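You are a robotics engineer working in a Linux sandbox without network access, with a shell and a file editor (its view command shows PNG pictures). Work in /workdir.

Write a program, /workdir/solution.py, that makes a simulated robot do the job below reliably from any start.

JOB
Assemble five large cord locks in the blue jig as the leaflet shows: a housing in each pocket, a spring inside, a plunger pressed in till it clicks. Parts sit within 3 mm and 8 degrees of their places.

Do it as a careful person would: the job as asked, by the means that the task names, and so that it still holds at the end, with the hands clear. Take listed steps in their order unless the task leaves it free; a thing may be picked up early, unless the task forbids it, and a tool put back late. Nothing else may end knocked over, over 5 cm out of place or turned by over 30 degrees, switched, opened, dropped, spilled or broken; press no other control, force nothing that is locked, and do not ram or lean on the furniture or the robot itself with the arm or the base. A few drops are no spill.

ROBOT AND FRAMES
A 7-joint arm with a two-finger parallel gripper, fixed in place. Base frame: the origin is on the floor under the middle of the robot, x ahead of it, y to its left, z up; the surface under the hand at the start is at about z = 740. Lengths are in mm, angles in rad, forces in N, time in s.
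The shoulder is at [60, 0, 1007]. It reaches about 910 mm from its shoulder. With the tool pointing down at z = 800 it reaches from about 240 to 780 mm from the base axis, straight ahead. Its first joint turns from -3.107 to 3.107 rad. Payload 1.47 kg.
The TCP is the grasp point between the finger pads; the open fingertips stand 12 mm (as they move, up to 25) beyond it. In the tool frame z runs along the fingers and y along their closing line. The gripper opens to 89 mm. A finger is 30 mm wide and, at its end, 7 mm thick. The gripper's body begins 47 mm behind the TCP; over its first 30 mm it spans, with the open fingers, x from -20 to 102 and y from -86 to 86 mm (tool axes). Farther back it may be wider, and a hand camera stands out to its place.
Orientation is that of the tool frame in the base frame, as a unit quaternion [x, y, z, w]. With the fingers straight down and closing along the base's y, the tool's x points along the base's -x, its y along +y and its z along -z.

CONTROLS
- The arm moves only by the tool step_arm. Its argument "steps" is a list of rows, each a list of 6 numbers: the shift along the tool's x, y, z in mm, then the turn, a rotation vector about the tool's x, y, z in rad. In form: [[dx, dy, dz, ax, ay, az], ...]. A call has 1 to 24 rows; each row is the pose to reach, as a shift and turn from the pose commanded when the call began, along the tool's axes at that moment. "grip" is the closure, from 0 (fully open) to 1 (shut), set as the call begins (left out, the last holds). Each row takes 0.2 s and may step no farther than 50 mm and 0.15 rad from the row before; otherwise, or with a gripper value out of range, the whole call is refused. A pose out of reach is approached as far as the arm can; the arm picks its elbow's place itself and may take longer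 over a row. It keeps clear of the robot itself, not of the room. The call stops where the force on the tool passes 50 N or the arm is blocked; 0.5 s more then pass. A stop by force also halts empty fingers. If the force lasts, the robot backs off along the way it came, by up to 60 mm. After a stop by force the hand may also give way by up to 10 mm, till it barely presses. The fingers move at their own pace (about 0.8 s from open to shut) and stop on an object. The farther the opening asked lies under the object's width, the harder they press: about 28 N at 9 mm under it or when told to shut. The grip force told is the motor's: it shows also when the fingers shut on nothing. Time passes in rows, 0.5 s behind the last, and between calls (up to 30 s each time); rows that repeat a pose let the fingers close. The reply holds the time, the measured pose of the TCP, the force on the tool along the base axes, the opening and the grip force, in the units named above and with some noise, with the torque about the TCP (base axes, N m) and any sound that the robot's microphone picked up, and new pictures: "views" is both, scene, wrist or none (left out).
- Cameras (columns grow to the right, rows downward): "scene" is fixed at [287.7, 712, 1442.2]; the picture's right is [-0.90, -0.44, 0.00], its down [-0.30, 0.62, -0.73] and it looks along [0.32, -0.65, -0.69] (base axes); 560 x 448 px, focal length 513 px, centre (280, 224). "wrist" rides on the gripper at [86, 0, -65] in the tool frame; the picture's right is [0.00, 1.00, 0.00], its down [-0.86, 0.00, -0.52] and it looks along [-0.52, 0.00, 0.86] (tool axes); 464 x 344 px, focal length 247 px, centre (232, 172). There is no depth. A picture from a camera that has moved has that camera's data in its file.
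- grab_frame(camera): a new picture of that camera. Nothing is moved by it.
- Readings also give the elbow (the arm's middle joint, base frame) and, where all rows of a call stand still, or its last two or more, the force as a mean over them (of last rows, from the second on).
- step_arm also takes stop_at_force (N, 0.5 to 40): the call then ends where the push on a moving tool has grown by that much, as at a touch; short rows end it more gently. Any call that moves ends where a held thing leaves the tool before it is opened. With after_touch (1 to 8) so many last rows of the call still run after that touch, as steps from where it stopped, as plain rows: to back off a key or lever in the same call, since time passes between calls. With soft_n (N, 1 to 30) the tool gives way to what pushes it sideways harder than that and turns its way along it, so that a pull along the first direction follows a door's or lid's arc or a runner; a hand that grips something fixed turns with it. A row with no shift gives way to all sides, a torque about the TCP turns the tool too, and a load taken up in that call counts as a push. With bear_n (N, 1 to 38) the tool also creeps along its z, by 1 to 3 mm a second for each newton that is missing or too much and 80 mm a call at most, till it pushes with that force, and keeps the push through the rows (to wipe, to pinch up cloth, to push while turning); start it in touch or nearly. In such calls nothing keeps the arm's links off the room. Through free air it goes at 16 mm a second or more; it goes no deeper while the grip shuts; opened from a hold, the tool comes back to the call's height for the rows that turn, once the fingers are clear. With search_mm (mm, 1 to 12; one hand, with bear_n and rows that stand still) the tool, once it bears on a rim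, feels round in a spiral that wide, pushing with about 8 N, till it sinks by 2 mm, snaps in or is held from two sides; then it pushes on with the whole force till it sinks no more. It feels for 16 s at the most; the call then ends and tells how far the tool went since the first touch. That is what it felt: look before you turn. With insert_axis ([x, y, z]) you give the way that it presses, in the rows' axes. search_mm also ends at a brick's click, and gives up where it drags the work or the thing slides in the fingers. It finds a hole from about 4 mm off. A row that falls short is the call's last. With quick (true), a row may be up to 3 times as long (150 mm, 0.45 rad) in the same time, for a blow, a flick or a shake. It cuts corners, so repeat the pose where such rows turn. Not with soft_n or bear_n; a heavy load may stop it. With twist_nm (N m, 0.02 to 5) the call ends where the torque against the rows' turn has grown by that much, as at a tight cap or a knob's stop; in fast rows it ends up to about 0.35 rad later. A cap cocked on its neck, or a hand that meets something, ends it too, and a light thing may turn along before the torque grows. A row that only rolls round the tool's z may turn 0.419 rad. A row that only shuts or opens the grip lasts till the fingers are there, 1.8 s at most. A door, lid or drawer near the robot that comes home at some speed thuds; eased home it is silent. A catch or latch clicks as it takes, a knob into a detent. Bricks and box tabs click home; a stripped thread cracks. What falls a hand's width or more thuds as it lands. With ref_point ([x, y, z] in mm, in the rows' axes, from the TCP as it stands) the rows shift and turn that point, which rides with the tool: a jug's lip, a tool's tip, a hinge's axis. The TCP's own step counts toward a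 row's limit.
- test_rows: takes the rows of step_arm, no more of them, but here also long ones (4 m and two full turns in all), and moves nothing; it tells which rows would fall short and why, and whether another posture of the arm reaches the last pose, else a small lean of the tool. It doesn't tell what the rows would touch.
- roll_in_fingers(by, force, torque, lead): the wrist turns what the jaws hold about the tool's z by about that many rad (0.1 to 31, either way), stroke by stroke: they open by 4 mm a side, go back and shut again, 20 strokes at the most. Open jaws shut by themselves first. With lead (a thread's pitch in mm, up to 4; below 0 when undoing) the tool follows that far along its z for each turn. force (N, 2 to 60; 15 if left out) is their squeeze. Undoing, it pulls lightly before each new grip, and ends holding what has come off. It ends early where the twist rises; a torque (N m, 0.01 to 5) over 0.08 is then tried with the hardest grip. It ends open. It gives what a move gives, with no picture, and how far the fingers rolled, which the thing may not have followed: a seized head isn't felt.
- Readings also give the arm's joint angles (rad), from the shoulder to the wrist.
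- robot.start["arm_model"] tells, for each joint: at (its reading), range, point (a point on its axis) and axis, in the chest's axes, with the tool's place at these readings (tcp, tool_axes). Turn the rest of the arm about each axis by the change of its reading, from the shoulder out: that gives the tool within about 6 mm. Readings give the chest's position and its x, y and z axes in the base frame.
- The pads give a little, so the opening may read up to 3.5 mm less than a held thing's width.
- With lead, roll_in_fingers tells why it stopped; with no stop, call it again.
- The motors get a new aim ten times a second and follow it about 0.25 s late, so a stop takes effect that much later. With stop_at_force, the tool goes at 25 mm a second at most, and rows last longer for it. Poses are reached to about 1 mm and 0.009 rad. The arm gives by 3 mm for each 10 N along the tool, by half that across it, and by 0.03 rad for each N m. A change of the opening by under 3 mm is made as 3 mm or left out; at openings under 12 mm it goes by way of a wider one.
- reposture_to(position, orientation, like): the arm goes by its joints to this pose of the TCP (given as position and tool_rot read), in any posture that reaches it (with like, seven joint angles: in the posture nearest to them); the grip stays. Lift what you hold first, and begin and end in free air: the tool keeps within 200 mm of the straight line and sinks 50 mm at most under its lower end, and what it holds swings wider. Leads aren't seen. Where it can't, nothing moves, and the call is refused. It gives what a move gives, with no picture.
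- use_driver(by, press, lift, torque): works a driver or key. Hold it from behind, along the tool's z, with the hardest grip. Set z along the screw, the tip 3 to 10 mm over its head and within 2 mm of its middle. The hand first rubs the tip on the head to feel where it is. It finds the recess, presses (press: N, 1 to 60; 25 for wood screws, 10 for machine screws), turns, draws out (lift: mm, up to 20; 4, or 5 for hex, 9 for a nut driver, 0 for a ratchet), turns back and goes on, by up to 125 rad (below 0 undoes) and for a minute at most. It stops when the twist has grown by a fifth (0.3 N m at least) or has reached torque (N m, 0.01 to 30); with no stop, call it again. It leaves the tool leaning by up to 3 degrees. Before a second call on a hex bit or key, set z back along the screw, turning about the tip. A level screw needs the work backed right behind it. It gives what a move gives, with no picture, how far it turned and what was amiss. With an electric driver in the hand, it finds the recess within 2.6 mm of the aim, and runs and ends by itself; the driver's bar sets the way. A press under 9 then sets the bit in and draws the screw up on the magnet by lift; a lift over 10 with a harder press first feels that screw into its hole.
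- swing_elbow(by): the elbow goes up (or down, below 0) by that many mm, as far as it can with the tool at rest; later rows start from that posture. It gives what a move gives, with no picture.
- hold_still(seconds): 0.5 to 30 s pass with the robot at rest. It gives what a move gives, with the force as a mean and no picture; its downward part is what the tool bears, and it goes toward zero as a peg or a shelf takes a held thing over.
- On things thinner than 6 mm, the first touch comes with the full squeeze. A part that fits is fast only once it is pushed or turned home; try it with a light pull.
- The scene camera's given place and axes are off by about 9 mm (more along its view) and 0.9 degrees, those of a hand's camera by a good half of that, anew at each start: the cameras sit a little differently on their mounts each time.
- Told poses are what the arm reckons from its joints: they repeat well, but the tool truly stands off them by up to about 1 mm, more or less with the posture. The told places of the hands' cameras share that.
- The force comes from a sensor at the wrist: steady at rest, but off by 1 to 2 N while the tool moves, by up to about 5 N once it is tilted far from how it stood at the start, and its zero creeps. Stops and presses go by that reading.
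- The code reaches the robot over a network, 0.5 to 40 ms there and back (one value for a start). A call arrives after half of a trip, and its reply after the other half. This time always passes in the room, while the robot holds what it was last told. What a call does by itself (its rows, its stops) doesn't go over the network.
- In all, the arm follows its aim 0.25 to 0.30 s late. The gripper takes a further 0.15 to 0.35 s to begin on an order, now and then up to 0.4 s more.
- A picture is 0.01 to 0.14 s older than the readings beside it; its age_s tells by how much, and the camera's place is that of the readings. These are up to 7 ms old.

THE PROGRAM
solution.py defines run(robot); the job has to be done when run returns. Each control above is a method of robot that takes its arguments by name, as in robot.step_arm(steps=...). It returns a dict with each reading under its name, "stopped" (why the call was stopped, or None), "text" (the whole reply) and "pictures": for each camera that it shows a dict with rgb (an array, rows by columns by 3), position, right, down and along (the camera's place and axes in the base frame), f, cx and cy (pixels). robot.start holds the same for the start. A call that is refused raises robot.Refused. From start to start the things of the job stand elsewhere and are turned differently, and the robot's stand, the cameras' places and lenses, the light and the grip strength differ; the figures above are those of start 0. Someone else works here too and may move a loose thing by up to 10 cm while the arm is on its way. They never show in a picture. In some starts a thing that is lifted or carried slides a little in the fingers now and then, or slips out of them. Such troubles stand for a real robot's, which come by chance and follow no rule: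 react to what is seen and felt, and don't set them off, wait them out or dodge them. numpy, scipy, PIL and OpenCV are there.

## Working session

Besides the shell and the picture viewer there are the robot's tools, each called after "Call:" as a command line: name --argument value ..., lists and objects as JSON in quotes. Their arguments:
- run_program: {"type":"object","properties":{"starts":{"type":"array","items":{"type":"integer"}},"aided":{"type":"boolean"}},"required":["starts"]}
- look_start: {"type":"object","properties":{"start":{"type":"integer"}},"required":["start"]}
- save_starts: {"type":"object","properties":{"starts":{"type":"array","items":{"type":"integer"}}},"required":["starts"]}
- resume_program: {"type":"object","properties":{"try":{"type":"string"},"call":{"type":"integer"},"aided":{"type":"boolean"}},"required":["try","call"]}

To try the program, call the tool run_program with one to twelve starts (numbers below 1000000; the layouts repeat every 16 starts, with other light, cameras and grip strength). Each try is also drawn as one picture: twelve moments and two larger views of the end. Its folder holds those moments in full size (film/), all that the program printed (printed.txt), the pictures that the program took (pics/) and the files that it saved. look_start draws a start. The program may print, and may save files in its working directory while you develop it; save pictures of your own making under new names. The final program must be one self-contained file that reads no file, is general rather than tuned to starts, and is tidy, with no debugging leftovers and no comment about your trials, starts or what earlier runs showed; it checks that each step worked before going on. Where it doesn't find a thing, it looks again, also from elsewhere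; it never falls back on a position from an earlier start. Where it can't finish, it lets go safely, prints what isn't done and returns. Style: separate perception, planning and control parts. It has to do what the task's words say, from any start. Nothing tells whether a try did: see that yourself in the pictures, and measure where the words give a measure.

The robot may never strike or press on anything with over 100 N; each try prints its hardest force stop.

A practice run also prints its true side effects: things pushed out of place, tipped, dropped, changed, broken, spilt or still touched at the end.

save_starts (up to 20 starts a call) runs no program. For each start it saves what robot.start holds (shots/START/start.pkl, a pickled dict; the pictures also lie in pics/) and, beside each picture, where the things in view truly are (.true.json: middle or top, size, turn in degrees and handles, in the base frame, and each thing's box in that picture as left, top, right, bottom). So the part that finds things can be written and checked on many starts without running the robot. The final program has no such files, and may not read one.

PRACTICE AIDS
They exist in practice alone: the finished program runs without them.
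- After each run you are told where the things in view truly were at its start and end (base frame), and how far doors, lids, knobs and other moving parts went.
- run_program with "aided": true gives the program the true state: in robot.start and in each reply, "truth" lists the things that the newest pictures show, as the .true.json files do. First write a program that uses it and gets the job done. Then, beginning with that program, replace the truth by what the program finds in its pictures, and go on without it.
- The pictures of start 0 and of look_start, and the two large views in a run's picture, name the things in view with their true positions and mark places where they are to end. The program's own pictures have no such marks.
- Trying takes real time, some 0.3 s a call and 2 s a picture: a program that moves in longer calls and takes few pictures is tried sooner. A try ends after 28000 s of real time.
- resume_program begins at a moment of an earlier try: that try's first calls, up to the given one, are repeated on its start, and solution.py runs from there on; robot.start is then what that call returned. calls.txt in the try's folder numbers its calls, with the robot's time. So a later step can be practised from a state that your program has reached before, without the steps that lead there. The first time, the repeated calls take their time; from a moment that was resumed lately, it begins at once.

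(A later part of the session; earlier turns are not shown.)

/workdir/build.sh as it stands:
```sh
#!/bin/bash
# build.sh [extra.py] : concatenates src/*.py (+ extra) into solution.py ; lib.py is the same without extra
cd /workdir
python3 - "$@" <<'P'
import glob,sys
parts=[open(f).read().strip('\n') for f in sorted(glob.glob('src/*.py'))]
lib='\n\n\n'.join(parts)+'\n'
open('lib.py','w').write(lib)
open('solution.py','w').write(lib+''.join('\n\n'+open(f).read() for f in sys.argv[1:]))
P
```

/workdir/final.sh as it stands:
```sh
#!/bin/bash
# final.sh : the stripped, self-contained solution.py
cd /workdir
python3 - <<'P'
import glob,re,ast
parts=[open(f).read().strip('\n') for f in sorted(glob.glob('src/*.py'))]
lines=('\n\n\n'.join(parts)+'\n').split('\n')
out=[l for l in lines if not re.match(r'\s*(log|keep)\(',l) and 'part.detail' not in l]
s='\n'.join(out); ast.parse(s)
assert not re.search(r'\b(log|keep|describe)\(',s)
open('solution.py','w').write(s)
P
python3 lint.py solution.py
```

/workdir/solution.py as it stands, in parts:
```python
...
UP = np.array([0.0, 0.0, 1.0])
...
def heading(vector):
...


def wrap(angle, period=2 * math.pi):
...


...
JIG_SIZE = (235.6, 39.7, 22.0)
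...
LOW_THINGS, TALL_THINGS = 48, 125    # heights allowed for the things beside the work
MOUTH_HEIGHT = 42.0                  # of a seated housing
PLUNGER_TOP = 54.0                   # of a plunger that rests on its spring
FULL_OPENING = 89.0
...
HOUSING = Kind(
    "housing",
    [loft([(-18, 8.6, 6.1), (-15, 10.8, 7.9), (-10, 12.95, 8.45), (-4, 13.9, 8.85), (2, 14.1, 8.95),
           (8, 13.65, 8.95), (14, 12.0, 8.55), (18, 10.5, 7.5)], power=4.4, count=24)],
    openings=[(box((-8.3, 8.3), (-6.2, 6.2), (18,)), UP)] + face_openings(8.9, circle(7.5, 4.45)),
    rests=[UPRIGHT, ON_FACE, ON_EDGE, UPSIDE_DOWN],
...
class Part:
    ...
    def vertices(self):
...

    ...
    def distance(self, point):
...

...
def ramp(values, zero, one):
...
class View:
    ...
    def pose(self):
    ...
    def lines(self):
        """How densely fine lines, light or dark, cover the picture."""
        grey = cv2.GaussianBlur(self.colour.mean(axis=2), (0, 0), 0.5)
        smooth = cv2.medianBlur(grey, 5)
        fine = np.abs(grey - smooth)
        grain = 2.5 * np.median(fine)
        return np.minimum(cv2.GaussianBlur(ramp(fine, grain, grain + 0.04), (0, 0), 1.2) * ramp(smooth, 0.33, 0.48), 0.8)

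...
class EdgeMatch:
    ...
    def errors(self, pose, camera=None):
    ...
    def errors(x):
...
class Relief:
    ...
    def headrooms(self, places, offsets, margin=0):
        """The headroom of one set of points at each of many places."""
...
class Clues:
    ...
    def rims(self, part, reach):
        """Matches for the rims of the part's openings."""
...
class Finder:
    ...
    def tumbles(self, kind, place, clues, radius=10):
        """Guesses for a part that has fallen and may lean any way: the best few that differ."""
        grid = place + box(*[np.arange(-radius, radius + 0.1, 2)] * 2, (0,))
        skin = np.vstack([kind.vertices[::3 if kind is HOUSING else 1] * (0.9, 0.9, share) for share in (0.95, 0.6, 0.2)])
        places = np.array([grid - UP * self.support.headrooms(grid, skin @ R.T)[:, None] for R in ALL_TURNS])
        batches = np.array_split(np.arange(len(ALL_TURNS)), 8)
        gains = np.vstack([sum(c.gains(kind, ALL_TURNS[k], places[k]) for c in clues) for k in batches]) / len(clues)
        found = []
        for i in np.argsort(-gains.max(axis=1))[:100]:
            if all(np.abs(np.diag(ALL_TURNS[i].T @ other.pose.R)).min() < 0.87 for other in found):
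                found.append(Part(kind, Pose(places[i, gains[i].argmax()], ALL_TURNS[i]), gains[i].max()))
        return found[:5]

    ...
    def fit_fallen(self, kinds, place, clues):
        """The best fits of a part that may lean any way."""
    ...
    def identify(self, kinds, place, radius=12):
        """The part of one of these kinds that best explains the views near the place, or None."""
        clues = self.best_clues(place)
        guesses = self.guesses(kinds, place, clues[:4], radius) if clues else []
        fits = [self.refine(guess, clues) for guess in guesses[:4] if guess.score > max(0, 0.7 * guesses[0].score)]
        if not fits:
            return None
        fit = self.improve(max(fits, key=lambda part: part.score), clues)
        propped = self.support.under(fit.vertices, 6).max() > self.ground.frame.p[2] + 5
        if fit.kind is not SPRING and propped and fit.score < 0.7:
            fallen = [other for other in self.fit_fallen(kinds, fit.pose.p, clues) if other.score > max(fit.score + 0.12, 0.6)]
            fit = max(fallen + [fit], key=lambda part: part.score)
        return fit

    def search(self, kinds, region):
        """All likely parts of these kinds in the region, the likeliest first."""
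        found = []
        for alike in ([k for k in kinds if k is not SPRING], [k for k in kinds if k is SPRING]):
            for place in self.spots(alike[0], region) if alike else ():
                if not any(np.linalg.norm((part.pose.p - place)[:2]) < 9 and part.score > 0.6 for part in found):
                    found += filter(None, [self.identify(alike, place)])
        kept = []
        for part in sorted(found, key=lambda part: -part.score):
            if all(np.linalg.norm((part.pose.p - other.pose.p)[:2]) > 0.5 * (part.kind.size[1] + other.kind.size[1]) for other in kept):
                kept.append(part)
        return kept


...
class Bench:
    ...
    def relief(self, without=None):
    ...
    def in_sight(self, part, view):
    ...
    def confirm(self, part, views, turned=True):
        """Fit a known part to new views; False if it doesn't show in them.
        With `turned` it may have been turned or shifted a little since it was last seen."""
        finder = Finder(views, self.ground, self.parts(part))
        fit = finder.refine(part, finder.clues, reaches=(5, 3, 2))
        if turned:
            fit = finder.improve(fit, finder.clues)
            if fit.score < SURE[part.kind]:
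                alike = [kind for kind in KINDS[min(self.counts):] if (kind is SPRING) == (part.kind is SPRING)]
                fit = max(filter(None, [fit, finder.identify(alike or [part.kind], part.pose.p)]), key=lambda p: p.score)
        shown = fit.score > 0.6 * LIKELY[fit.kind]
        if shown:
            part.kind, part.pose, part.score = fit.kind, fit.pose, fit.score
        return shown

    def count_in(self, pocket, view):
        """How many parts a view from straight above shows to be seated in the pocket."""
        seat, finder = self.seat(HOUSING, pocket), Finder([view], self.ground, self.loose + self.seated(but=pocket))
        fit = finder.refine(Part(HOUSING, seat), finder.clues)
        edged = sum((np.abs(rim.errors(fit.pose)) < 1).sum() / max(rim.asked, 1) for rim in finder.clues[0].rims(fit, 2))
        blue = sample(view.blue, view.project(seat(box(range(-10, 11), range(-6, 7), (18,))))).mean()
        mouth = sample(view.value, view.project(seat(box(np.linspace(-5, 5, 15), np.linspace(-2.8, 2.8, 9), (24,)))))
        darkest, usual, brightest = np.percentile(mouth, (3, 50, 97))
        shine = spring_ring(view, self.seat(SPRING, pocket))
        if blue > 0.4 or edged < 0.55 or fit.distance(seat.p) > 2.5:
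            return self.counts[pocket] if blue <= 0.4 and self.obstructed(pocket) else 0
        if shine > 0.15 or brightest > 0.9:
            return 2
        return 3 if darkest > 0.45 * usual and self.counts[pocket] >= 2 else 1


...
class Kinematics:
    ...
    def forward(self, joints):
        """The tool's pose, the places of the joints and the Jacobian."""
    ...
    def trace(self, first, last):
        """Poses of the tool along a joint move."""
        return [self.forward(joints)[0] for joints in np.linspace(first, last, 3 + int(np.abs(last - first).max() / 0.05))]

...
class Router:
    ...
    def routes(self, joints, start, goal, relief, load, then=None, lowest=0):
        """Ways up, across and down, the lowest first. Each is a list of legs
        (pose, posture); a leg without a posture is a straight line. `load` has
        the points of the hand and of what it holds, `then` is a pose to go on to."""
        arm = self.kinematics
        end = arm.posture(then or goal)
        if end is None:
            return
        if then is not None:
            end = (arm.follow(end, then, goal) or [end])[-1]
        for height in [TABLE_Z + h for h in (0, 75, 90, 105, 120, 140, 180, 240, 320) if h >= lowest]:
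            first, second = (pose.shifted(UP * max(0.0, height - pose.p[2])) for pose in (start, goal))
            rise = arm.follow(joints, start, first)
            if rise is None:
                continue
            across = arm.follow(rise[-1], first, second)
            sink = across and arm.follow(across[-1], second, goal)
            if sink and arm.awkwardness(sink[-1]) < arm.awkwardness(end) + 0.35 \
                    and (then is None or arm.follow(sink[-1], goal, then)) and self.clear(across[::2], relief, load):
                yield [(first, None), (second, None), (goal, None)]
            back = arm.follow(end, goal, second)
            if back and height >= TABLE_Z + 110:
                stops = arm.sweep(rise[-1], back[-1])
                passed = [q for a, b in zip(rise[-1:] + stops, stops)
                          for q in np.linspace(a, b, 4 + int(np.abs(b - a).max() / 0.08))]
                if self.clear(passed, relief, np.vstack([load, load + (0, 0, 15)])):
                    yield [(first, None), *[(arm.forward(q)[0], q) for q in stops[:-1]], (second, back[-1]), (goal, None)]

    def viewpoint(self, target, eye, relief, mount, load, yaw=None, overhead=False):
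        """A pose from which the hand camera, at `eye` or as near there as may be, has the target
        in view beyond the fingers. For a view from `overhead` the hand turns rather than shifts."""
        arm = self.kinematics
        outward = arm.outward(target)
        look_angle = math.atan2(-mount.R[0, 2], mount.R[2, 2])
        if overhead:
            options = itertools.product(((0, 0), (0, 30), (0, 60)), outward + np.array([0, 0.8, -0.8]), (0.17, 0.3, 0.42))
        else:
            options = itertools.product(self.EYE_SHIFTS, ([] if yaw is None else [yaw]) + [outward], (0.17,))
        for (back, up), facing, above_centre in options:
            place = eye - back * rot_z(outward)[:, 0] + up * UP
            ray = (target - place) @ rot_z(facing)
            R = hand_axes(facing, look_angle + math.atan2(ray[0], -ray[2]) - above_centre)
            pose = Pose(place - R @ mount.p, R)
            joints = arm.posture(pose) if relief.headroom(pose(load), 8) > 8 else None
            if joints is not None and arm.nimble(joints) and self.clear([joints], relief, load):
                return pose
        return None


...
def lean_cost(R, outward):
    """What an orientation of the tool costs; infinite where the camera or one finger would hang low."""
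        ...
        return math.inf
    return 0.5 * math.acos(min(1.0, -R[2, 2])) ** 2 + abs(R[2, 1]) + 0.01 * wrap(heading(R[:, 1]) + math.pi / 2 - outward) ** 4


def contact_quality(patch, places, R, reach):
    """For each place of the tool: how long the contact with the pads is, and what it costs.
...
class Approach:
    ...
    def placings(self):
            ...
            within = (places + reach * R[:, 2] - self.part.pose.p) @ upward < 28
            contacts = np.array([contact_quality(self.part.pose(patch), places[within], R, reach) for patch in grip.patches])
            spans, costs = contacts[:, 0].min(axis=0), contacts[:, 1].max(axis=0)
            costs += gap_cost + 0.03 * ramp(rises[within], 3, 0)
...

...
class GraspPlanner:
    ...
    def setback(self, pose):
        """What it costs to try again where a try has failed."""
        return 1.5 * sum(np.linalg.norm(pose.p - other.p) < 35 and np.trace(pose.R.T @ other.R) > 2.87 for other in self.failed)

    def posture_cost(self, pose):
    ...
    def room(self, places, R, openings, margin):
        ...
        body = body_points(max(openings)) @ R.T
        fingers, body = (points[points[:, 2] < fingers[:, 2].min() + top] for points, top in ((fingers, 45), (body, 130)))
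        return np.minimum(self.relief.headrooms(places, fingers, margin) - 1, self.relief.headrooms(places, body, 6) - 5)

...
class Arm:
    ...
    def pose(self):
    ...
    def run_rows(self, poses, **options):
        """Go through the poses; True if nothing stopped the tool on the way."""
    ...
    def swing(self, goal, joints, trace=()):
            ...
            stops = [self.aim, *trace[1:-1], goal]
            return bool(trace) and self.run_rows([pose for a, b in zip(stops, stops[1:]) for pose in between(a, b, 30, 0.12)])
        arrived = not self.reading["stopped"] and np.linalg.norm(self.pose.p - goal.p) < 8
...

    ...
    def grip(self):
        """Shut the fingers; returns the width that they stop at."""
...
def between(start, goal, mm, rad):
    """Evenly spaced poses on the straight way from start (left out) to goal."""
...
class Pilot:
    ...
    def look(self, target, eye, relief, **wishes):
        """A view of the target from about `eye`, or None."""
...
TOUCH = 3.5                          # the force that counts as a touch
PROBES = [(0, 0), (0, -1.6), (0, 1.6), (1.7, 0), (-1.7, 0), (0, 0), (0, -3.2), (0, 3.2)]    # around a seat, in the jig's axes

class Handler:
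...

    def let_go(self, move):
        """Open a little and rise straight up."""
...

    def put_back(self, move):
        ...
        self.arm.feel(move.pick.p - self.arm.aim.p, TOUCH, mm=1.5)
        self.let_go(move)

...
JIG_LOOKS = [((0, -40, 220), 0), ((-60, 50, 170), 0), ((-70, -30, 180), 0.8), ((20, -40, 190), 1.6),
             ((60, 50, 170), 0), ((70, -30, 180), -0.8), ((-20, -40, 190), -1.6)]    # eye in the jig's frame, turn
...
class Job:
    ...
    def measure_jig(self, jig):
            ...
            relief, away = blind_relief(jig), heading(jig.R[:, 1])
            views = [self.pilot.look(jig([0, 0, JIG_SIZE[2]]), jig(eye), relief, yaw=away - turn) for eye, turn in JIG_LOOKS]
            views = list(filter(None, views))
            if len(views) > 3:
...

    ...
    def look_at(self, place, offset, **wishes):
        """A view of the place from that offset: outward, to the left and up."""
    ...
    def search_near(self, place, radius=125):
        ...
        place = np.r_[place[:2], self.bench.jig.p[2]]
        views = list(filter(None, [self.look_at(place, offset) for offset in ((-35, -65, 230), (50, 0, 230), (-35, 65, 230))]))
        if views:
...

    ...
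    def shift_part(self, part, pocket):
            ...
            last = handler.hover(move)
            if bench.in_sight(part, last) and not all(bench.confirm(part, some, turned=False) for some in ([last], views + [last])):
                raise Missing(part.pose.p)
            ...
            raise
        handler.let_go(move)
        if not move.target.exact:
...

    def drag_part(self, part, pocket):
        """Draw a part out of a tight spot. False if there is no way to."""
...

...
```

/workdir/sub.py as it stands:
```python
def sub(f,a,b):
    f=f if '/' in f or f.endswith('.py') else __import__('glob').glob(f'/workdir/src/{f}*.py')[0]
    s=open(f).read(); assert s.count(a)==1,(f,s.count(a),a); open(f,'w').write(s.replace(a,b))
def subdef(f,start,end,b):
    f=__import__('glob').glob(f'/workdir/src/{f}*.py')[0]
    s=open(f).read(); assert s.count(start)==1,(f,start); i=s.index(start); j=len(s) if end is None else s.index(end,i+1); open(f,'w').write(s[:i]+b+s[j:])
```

```bash
cd /workdir && python3 - <<'P'
from sub import *
sub('15','MOUTH_HEIGHT = 42.0                  # of a seated housing\n','')
sub('20','''        return np.minimum(cv2.GaussianBlur(ramp(fine, grain, grain + 0.04), (0, 0), 1.2) * ramp(smooth, 0.33, 0.48), 0.8)''',
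'''        density = cv2.GaussianBlur(ramp(fine, grain, grain + 0.04), (0, 0), 1.2)
        return np.minimum(density * ramp(smooth, 0.33, 0.48), 0.8)''')
sub('26','''        skin = np.vstack([kind.vertices[::3 if kind is HOUSING else 1] * (0.9, 0.9, share) for share in (0.95, 0.6, 0.2)])''',
'''        vertices = kind.vertices[::3 if kind is HOUSING else 1]
        skin = np.vstack([vertices * (0.9, 0.9, share) for share in (0.95, 0.6, 0.2)])''')
sub('26','''            fallen = [other for other in self.fit_fallen(kinds, fit.pose.p, clues) if other.score > max(fit.score + 0.12, 0.6)]''',
'''            least = max(fit.score + 0.12, 0.6)
            fallen = [other for other in self.fit_fallen(kinds, fit.pose.p, clues) if other.score > least]''')
sub('26','''            if all(np.linalg.norm((part.pose.p - other.pose.p)[:2]) > 0.5 * (part.kind.size[1] + other.kind.size[1]) for other in kept):''',
'''            if all(part.distance(other.pose.p) > 0.5 * (part.kind.size[1] + other.kind.size[1]) for other in kept):''')
sub('26','''                if not any(np.linalg.norm((part.pose.p - place)[:2]) < 9 and part.score > 0.6 for part in found):''',
'''                if not any(part.distance(place) < 9 and part.score > 0.6 for part in found):''')
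sub('28','''                fit = max(filter(None, [fit, finder.identify(alike or [part.kind], part.pose.p)]), key=lambda p: p.score)''',
'''                fresh = finder.identify(alike or [part.kind], part.pose.p)
                fit = fresh if fresh is not None and fresh.score > fit.score else fit''')
sub('28','''        edged = sum((np.abs(rim.errors(fit.pose)) < 1).sum() / max(rim.asked, 1) for rim in finder.clues[0].rims(fit, 2))''',
'''        rims = finder.clues[0].rims(fit, 2)
        edged = sum((np.abs(rim.errors(fit.pose)) < 1).sum() / max(rim.asked, 1) for rim in rims)''')
sub('30','''        return [self.forward(joints)[0] for joints in np.linspace(first, last, 3 + int(np.abs(last - first).max() / 0.05))]''',
'''        count = 3 + int(np.abs(last - first).max() / 0.05)
        return [self.forward(joints)[0] for joints in np.linspace(first, last, count)]''')
sub('30','''                    yield [(first, None), *[(arm.forward(q)[0], q) for q in stops[:-1]], (second, back[-1]), (goal, None)]''',
'''                    swings = [(arm.forward(q)[0], q) for q in stops[:-1]]
                    yield [(first, None), *swings, (second, back[-1]), (goal, None)]''')
sub('30','''            options = itertools.product(((0, 0), (0, 30), (0, 60)), outward + np.array([0, 0.8, -0.8]), (0.17, 0.3, 0.42))''',
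'''            facings = outward + np.array([0, 0.8, -0.8])
            options = itertools.product(((0, 0), (0, 30), (0, 60)), facings, (0.17, 0.3, 0.42))''')
sub('32','''    return 0.5 * math.acos(min(1.0, -R[2, 2])) ** 2 + abs(R[2, 1]) + 0.01 * wrap(heading(R[:, 1]) + math.pi / 2 - outward) ** 4''',
'''    lean, roll = math.acos(min(1.0, -R[2, 2])), wrap(heading(R[:, 1]) + math.pi / 2 - outward)
    return 0.5 * lean ** 2 + abs(R[2, 1]) + 0.01 * roll ** 4''')
sub('32','''            contacts = np.array([contact_quality(self.part.pose(patch), places[within], R, reach) for patch in grip.patches])''',
'''            contacts = np.array([contact_quality(self.part.pose(patch), places[within], R, reach)
                                 for patch in grip.patches])''')
sub('32','''        return 1.5 * sum(np.linalg.norm(pose.p - other.p) < 35 and np.trace(pose.R.T @ other.R) > 2.87 for other in self.failed)''',
'''        return 1.5 * sum(np.linalg.norm(pose.p - other.p) < 35 and np.trace(pose.R.T @ other.R) > 2.87
                         for other in self.failed)''')
sub('32','''        fingers, body = (points[points[:, 2] < fingers[:, 2].min() + top] for points, top in ((fingers, 45), (body, 130)))
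        return np.minimum(self.relief.headrooms(places, fingers, margin) - 1, self.relief.headrooms(places, body, 6) - 5)''',
'''        lowest = fingers[:, 2].min()
        return np.minimum(self.relief.headrooms(places, fingers[fingers[:, 2] < lowest + 45], margin) - 1,
                          self.relief.headrooms(places, body[body[:, 2] < lowest + 130], 6) - 5)''')
sub('40','''            return bool(trace) and self.run_rows([pose for a, b in zip(stops, stops[1:]) for pose in between(a, b, 30, 0.12)])''',
'''            poses = [pose for a, b in zip(stops, stops[1:]) for pose in between(a, b, 30, 0.12)]
            return bool(trace) and self.run_rows(poses)''')
sub('50','''(0, -3.2), (0, 3.2)]    # around a seat, in the jig's axes''','''(0, -3.2), (0, 3.2)]    # around a seat''')
sub('50','def let_go(self, move):','def let_go(self):')
sub('50','self.let_go(move)','self.let_go()')
sub('60','handler.let_go(move)','handler.let_go()')
sub('60','''            views = [self.pilot.look(jig([0, 0, JIG_SIZE[2]]), jig(eye), relief, yaw=away - turn) for eye, turn in JIG_LOOKS]
            views = list(filter(None, views))''','''            top = jig(UP * JIG_SIZE[2])
            views = [self.pilot.look(top, jig(eye), relief, yaw=away - turn) for eye, turn in JIG_LOOKS]
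            views = list(filter(None, views))''')
sub('60','''        views = list(filter(None, [self.look_at(place, offset) for offset in ((-35, -65, 230), (50, 0, 230), (-35, 65, 230))]))''',
'''        views = [self.look_at(place, offset) for offset in ((-35, -65, 230), (50, 0, 230), (-35, 65, 230))]
        views = list(filter(None, views))''')
sub('60','''            if bench.in_sight(part, last) and not all(bench.confirm(part, some, turned=False) for some in ([last], views + [last])):''',
'''            checks = ([last], views + [last]) if bench.in_sight(part, last) else ()
            if not all(bench.confirm(part, some, turned=False) for some in checks):''')
sub('60','def drag_part(self, part, pocket):','def drag_part(self, part, _pocket):')
P
./final.sh; sed -i 's/^CHAOS=.*/CHAOS=(52,54,55,58); SALT=2/' x_chaos.py; ./build.sh x_log.py x_chaos.py && timeout 500 python3 t_plan.py 4 6 10 2>&1 | tail -50
```

```text
unused def run 2201
unused arg drag_part _pocket
undefined []
lines 2208 long []
  p [ -10 -200    4] r450 direct sq13.7 gap5.0 tilt -40 yaw    0 -> tilt  50 yaw  -30 tip[-0.  7.  1.] drop3.2 cost1.16 0s
  p [ 204 -136    4] r445 STAGE on its face sq13.7 gap5.0 tilt   0 yaw  -54 -> tilt   0 yaw    0 tip[ 0. -2.  1.] drop0.0 cost1.56 3s
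  p [ -10 -200    4] r450 direct sq13.7 gap5.0 tilt -40 yaw    0 -> tilt  50 yaw  -26 tip[-0.  7.  1.] drop3.2 cost1.11 0s
  p [ 66 -52   4] r553 STAGE on its face sq13.7 gap5.0 tilt   0 yaw  -19 -> tilt   0 yaw  -90 tip[-0. -2.  1.] drop0.0 cost1.66 4s
  p [ -10 -200    4] r450 direct sq13.7 gap5.0 tilt -35 yaw   88 -> tilt  55 yaw  -23 tip[-0.  6.  1.] drop3.4 cost1.14 0s
  p [185 186   4] r767 STAGE on its face SKEW30.8 gap5.0 tilt  30 yaw   -3 -> tilt  30 yaw   90 tip[12.  4.  0.] drop0.0 cost3.00 8s
  p [ -10 -200    4] r450 direct sq13.7 gap5.0 tilt -35 yaw    0 -> tilt  55 yaw  -18 tip[-0.  6.  1.] drop3.4 cost0.97 0s
  p [-150  164    4] r835 direct sq13.7 gap5.0 tilt  45 yaw   29 -> tilt -45 yaw  166 tip[-0.  8.  1.] drop0.9 cost1.86 3s
layout 6
  h [-87 -93  18] r468 direct sq17.9 gap5.0 tilt   0 yaw  -18 -> tilt   0 yaw   72 tip[ 0.  0. -1.] drop0.0 cost0.04 0s
  h [  14 -116   18] r419 direct sq17.9 gap5.0 tilt   0 yaw  -64 -> tilt   0 yaw   77 tip[ 0.  0. -1.] drop0.0 cost0.08 0s
  h [-23 -63  18] r478 direct sq17.9 gap5.0 tilt   0 yaw  -77 -> tilt   0 yaw   81 tip[ 0.  0. -1.] drop0.0 cost0.11 0s
  h [ -35 -255   18] r298 direct sq17.9 gap5.0 tilt   0 yaw   26 -> tilt   0 yaw   86 tip[ 0.  0. -1.] drop0.0 cost0.16 0s
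  h [ 62 -91  18] r439 direct sq17.9 gap5.0 tilt   0 yaw   78 -> tilt   0 yaw  -89 tip[ 0.  0. -1.] drop0.0 cost0.13 0s
  s [-203  130    9] r718 direct sq8.8 gap5.0 tilt  10 yaw    7 -> tilt  10 yaw  -18 tip[ 0. -0.  2.] drop24.5 cost0.21 0s
  s [184 -16   9] r524 direct sq8.8 gap5.0 tilt   0 yaw   -4 -> tilt   0 yaw  -13 tip[0. 0. 1.] drop24.0 cost0.10 0s
  s [   4 -187    9] r351 direct sq8.8 gap5.0 tilt   0 yaw    2 -> tilt   0 yaw   -9 tip[0. 0. 1.] drop24.0 cost0.10 0s
  s [ 141 -139    9] r396 direct sq8.8 gap5.0 tilt   0 yaw   -6 -> tilt   0 yaw   -4 tip[0. 0. 1.] drop24.0 cost0.10 0s
  s [-38 112   4] r653 STAGE on its face sq8.8 gap5.0 tilt   0 yaw  -28 -> tilt   0 yaw    0 tip[  0.  -3. -12.] drop0.0 cost3.47 11s
  s [-10 -90   4] r449 STAGE upright sq8.8 gap5.0 tilt  60 yaw    0 -> tilt -20 yaw   -0 tip[  0. -10.  -4.] drop0.0 cost2.63 11s
  s [-10 -90  10] r449 direct sq8.8 gap5.0 tilt  10 yaw   -0 -> tilt  -0 yaw    1 tip[0. 0. 1.] drop23.9 cost0.12 0s
  p [182  38   4] r577 direct sq13.7 gap5.0 tilt -35 yaw -139 -> tilt  55 yaw  -19 tip[-0.  6.  1.] drop3.4 cost1.51 3s
  p [ 16 167   4] r700 STAGE on its face sq13.7 gap2.5 tilt  30 yaw  -68 -> tilt  30 yaw   88 tip[ 0.  6. 26.] drop0.0 cost3.08 7s
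  p [-10 -90   4] r449 direct sq13.7 gap5.0 tilt -35 yaw   88 -> tilt  55 yaw  -14 tip[0. 6. 1.] drop3.4 cost1.07 0s
  p [-208   18    4] r619 STAGE on its face sq13.7 gap5.0 tilt   0 yaw  109 -> tilt   0 yaw   -0 tip[ 0. -2.  2.] drop0.0 cost1.53 3s
  p [-10 -90   4] r449 direct sq13.7 gap5.0 tilt -35 yaw    0 -> tilt  55 yaw   -9 tip[0. 6. 1.] drop3.4 cost0.93 0s
  p [226 148   4] r693 STAGE on its face sq13.7 gap5.0 tilt   0 yaw  -87 -> tilt   0 yaw    0 tip[-0. -2.  2.] drop0.0 cost1.43 2s
  p [-10 -90   4] r449 direct sq13.7 gap5.0 tilt -35 yaw    0 -> tilt  55 yaw   -4 tip[0. 6. 1.] drop3.4 cost0.93 0s
  p [118  71   4] r602 STAGE on its face sq13.7 gap5.0 tilt   0 yaw  -47 -> tilt   0 yaw  -90 tip[ 0. -2.  1.] drop0.0 cost1.57 2s
  p [-10 -90   4] r449 direct sq13.7 gap5.0 tilt -35 yaw   88 -> tilt  55 yaw    1 tip[0. 6. 1.] drop3.4 cost1.05 0s
layout 10
  h [-159  -64   18] r542 direct sq17.9 gap5.0 tilt   0 yaw   68 -> tilt   0 yaw   87 tip[2. 0. 2.] drop0.8 cost0.18 0s
  h [  11 -221   18] r384 direct sq17.9 gap5.0 tilt   0 yaw    7 -> tilt   0 yaw  -88 tip[ 0.  0. -1.] drop0.0 cost0.08 0s
  h [ 183 -165   18] r497 direct sq17.9 gap5.0 tilt   0 yaw   79 -> tilt   0 yaw  -84 tip[ 0.  0. -1.] drop0.0 cost0.12 0s
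  h [-93  36  18] r634 direct sq17.9 gap5.0 tilt   0 yaw  -30 -> tilt   0 yaw  -80 tip[0. 0. 5.] drop0.0 cost0.17 0s
  h [ 41 -43  18] r564 direct sq17.9 gap5.0 tilt   0 yaw  -21 -> tilt   0 yaw  -76 tip[ 6.  0. -1.] drop0.0 cost0.11 0s
  s [-77 179   9] r777 direct sq8.8 gap5.0 tilt  30 yaw   29 -> tilt  30 yaw   -3 tip[  0. -12.   8.] drop24.5 cost0.55 0s
  s [32 59  9] r663 direct sq8.8 gap5.0 tilt   0 yaw   -7 -> tilt   0 yaw    2 tip[0. 8. 1.] drop24.0 cost0.18 0s
  s [155 -24   9] r614 direct sq8.8 gap5.0 tilt   0 yaw    6 -> tilt   0 yaw    6 tip[0. 0. 1.] drop24.0 cost0.10 0s
  s [-158  121    9] r725 direct sq8.8 gap5.0 tilt  10 yaw    7 -> tilt  10 yaw   10 tip[ 0. -4.  3.] drop24.0 cost0.23 0s
  s [   5 -140    9] r462 direct sq8.8 gap5.0 tilt   0 yaw   -7 -> tilt   0 yaw   14 tip[0. 0. 1.] drop24.0 cost0.10 0s
  p [-87 -93   4] r506 STAGE on its face sq13.7 gap5.0 tilt   0 yaw    1 -> tilt   0 yaw   90 tip[ 0. -2.  1.] drop0.0 cost1.56 3s
  p [   0 -150    4] r452 direct sq13.7 gap5.0 tilt -35 yaw  -88 -> tilt  55 yaw   -3 tip[0. 6. 1.] drop3.4 cost1.05 0s
  p [199 -70   4] r589 STAGE on its face sq13.7 gap5.0 tilt   0 yaw   89 -> tilt   0 yaw  -45 tip[ 0. -2.  1.] drop0.0 cost1.44 4s
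  p [   0 -150    4] r452 direct sq13.7 gap5.0 tilt -40 yaw  -44 -> tilt  50 yaw    2 tip[-0.  7.  1.] drop1.0 cost0.92 0s
  p [131 -69   4] r562 STAGE on its face sq13.7 gap5.0 tilt   0 yaw   29 -> tilt   0 yaw   90 tip[-0. -2.  1.] drop0.0 cost1.57 3s
  p [   0 -150    4] r452 direct sq13.7 gap5.0 tilt -35 yaw  -88 -> tilt  55 yaw    6 tip[0. 6. 1.] drop3.4 cost1.06 0s
  p [  79 -113    4] r504 direct sq13.7 gap5.0 tilt -40 yaw   96 -> tilt  50 yaw   11 tip[0. 8. 1.] drop1.0 cost1.10 0s
  p [173  43   4] r682 STAGE on its face sq13.7 gap5.0 tilt   0 yaw   20 -> tilt   0 yaw   45 tip[ 0. -2.  1.] drop0.0 cost1.41 3s
  p [   0 -150    4] r452 direct sq13.7 gap5.0 tilt -35 yaw   44 -> tilt  55 yaw   15 tip[-0.  6.  1.] drop3.4 cost0.97 0s
```

```bash
cd /workdir && sed -i 's/^CHAOS=.*/CHAOS=(51,53,56,60); SALT=2/' x_chaos.py; ./build.sh x_log.py x_chaos.py && cp -r src v/src_023
```

```text
(no output)
```

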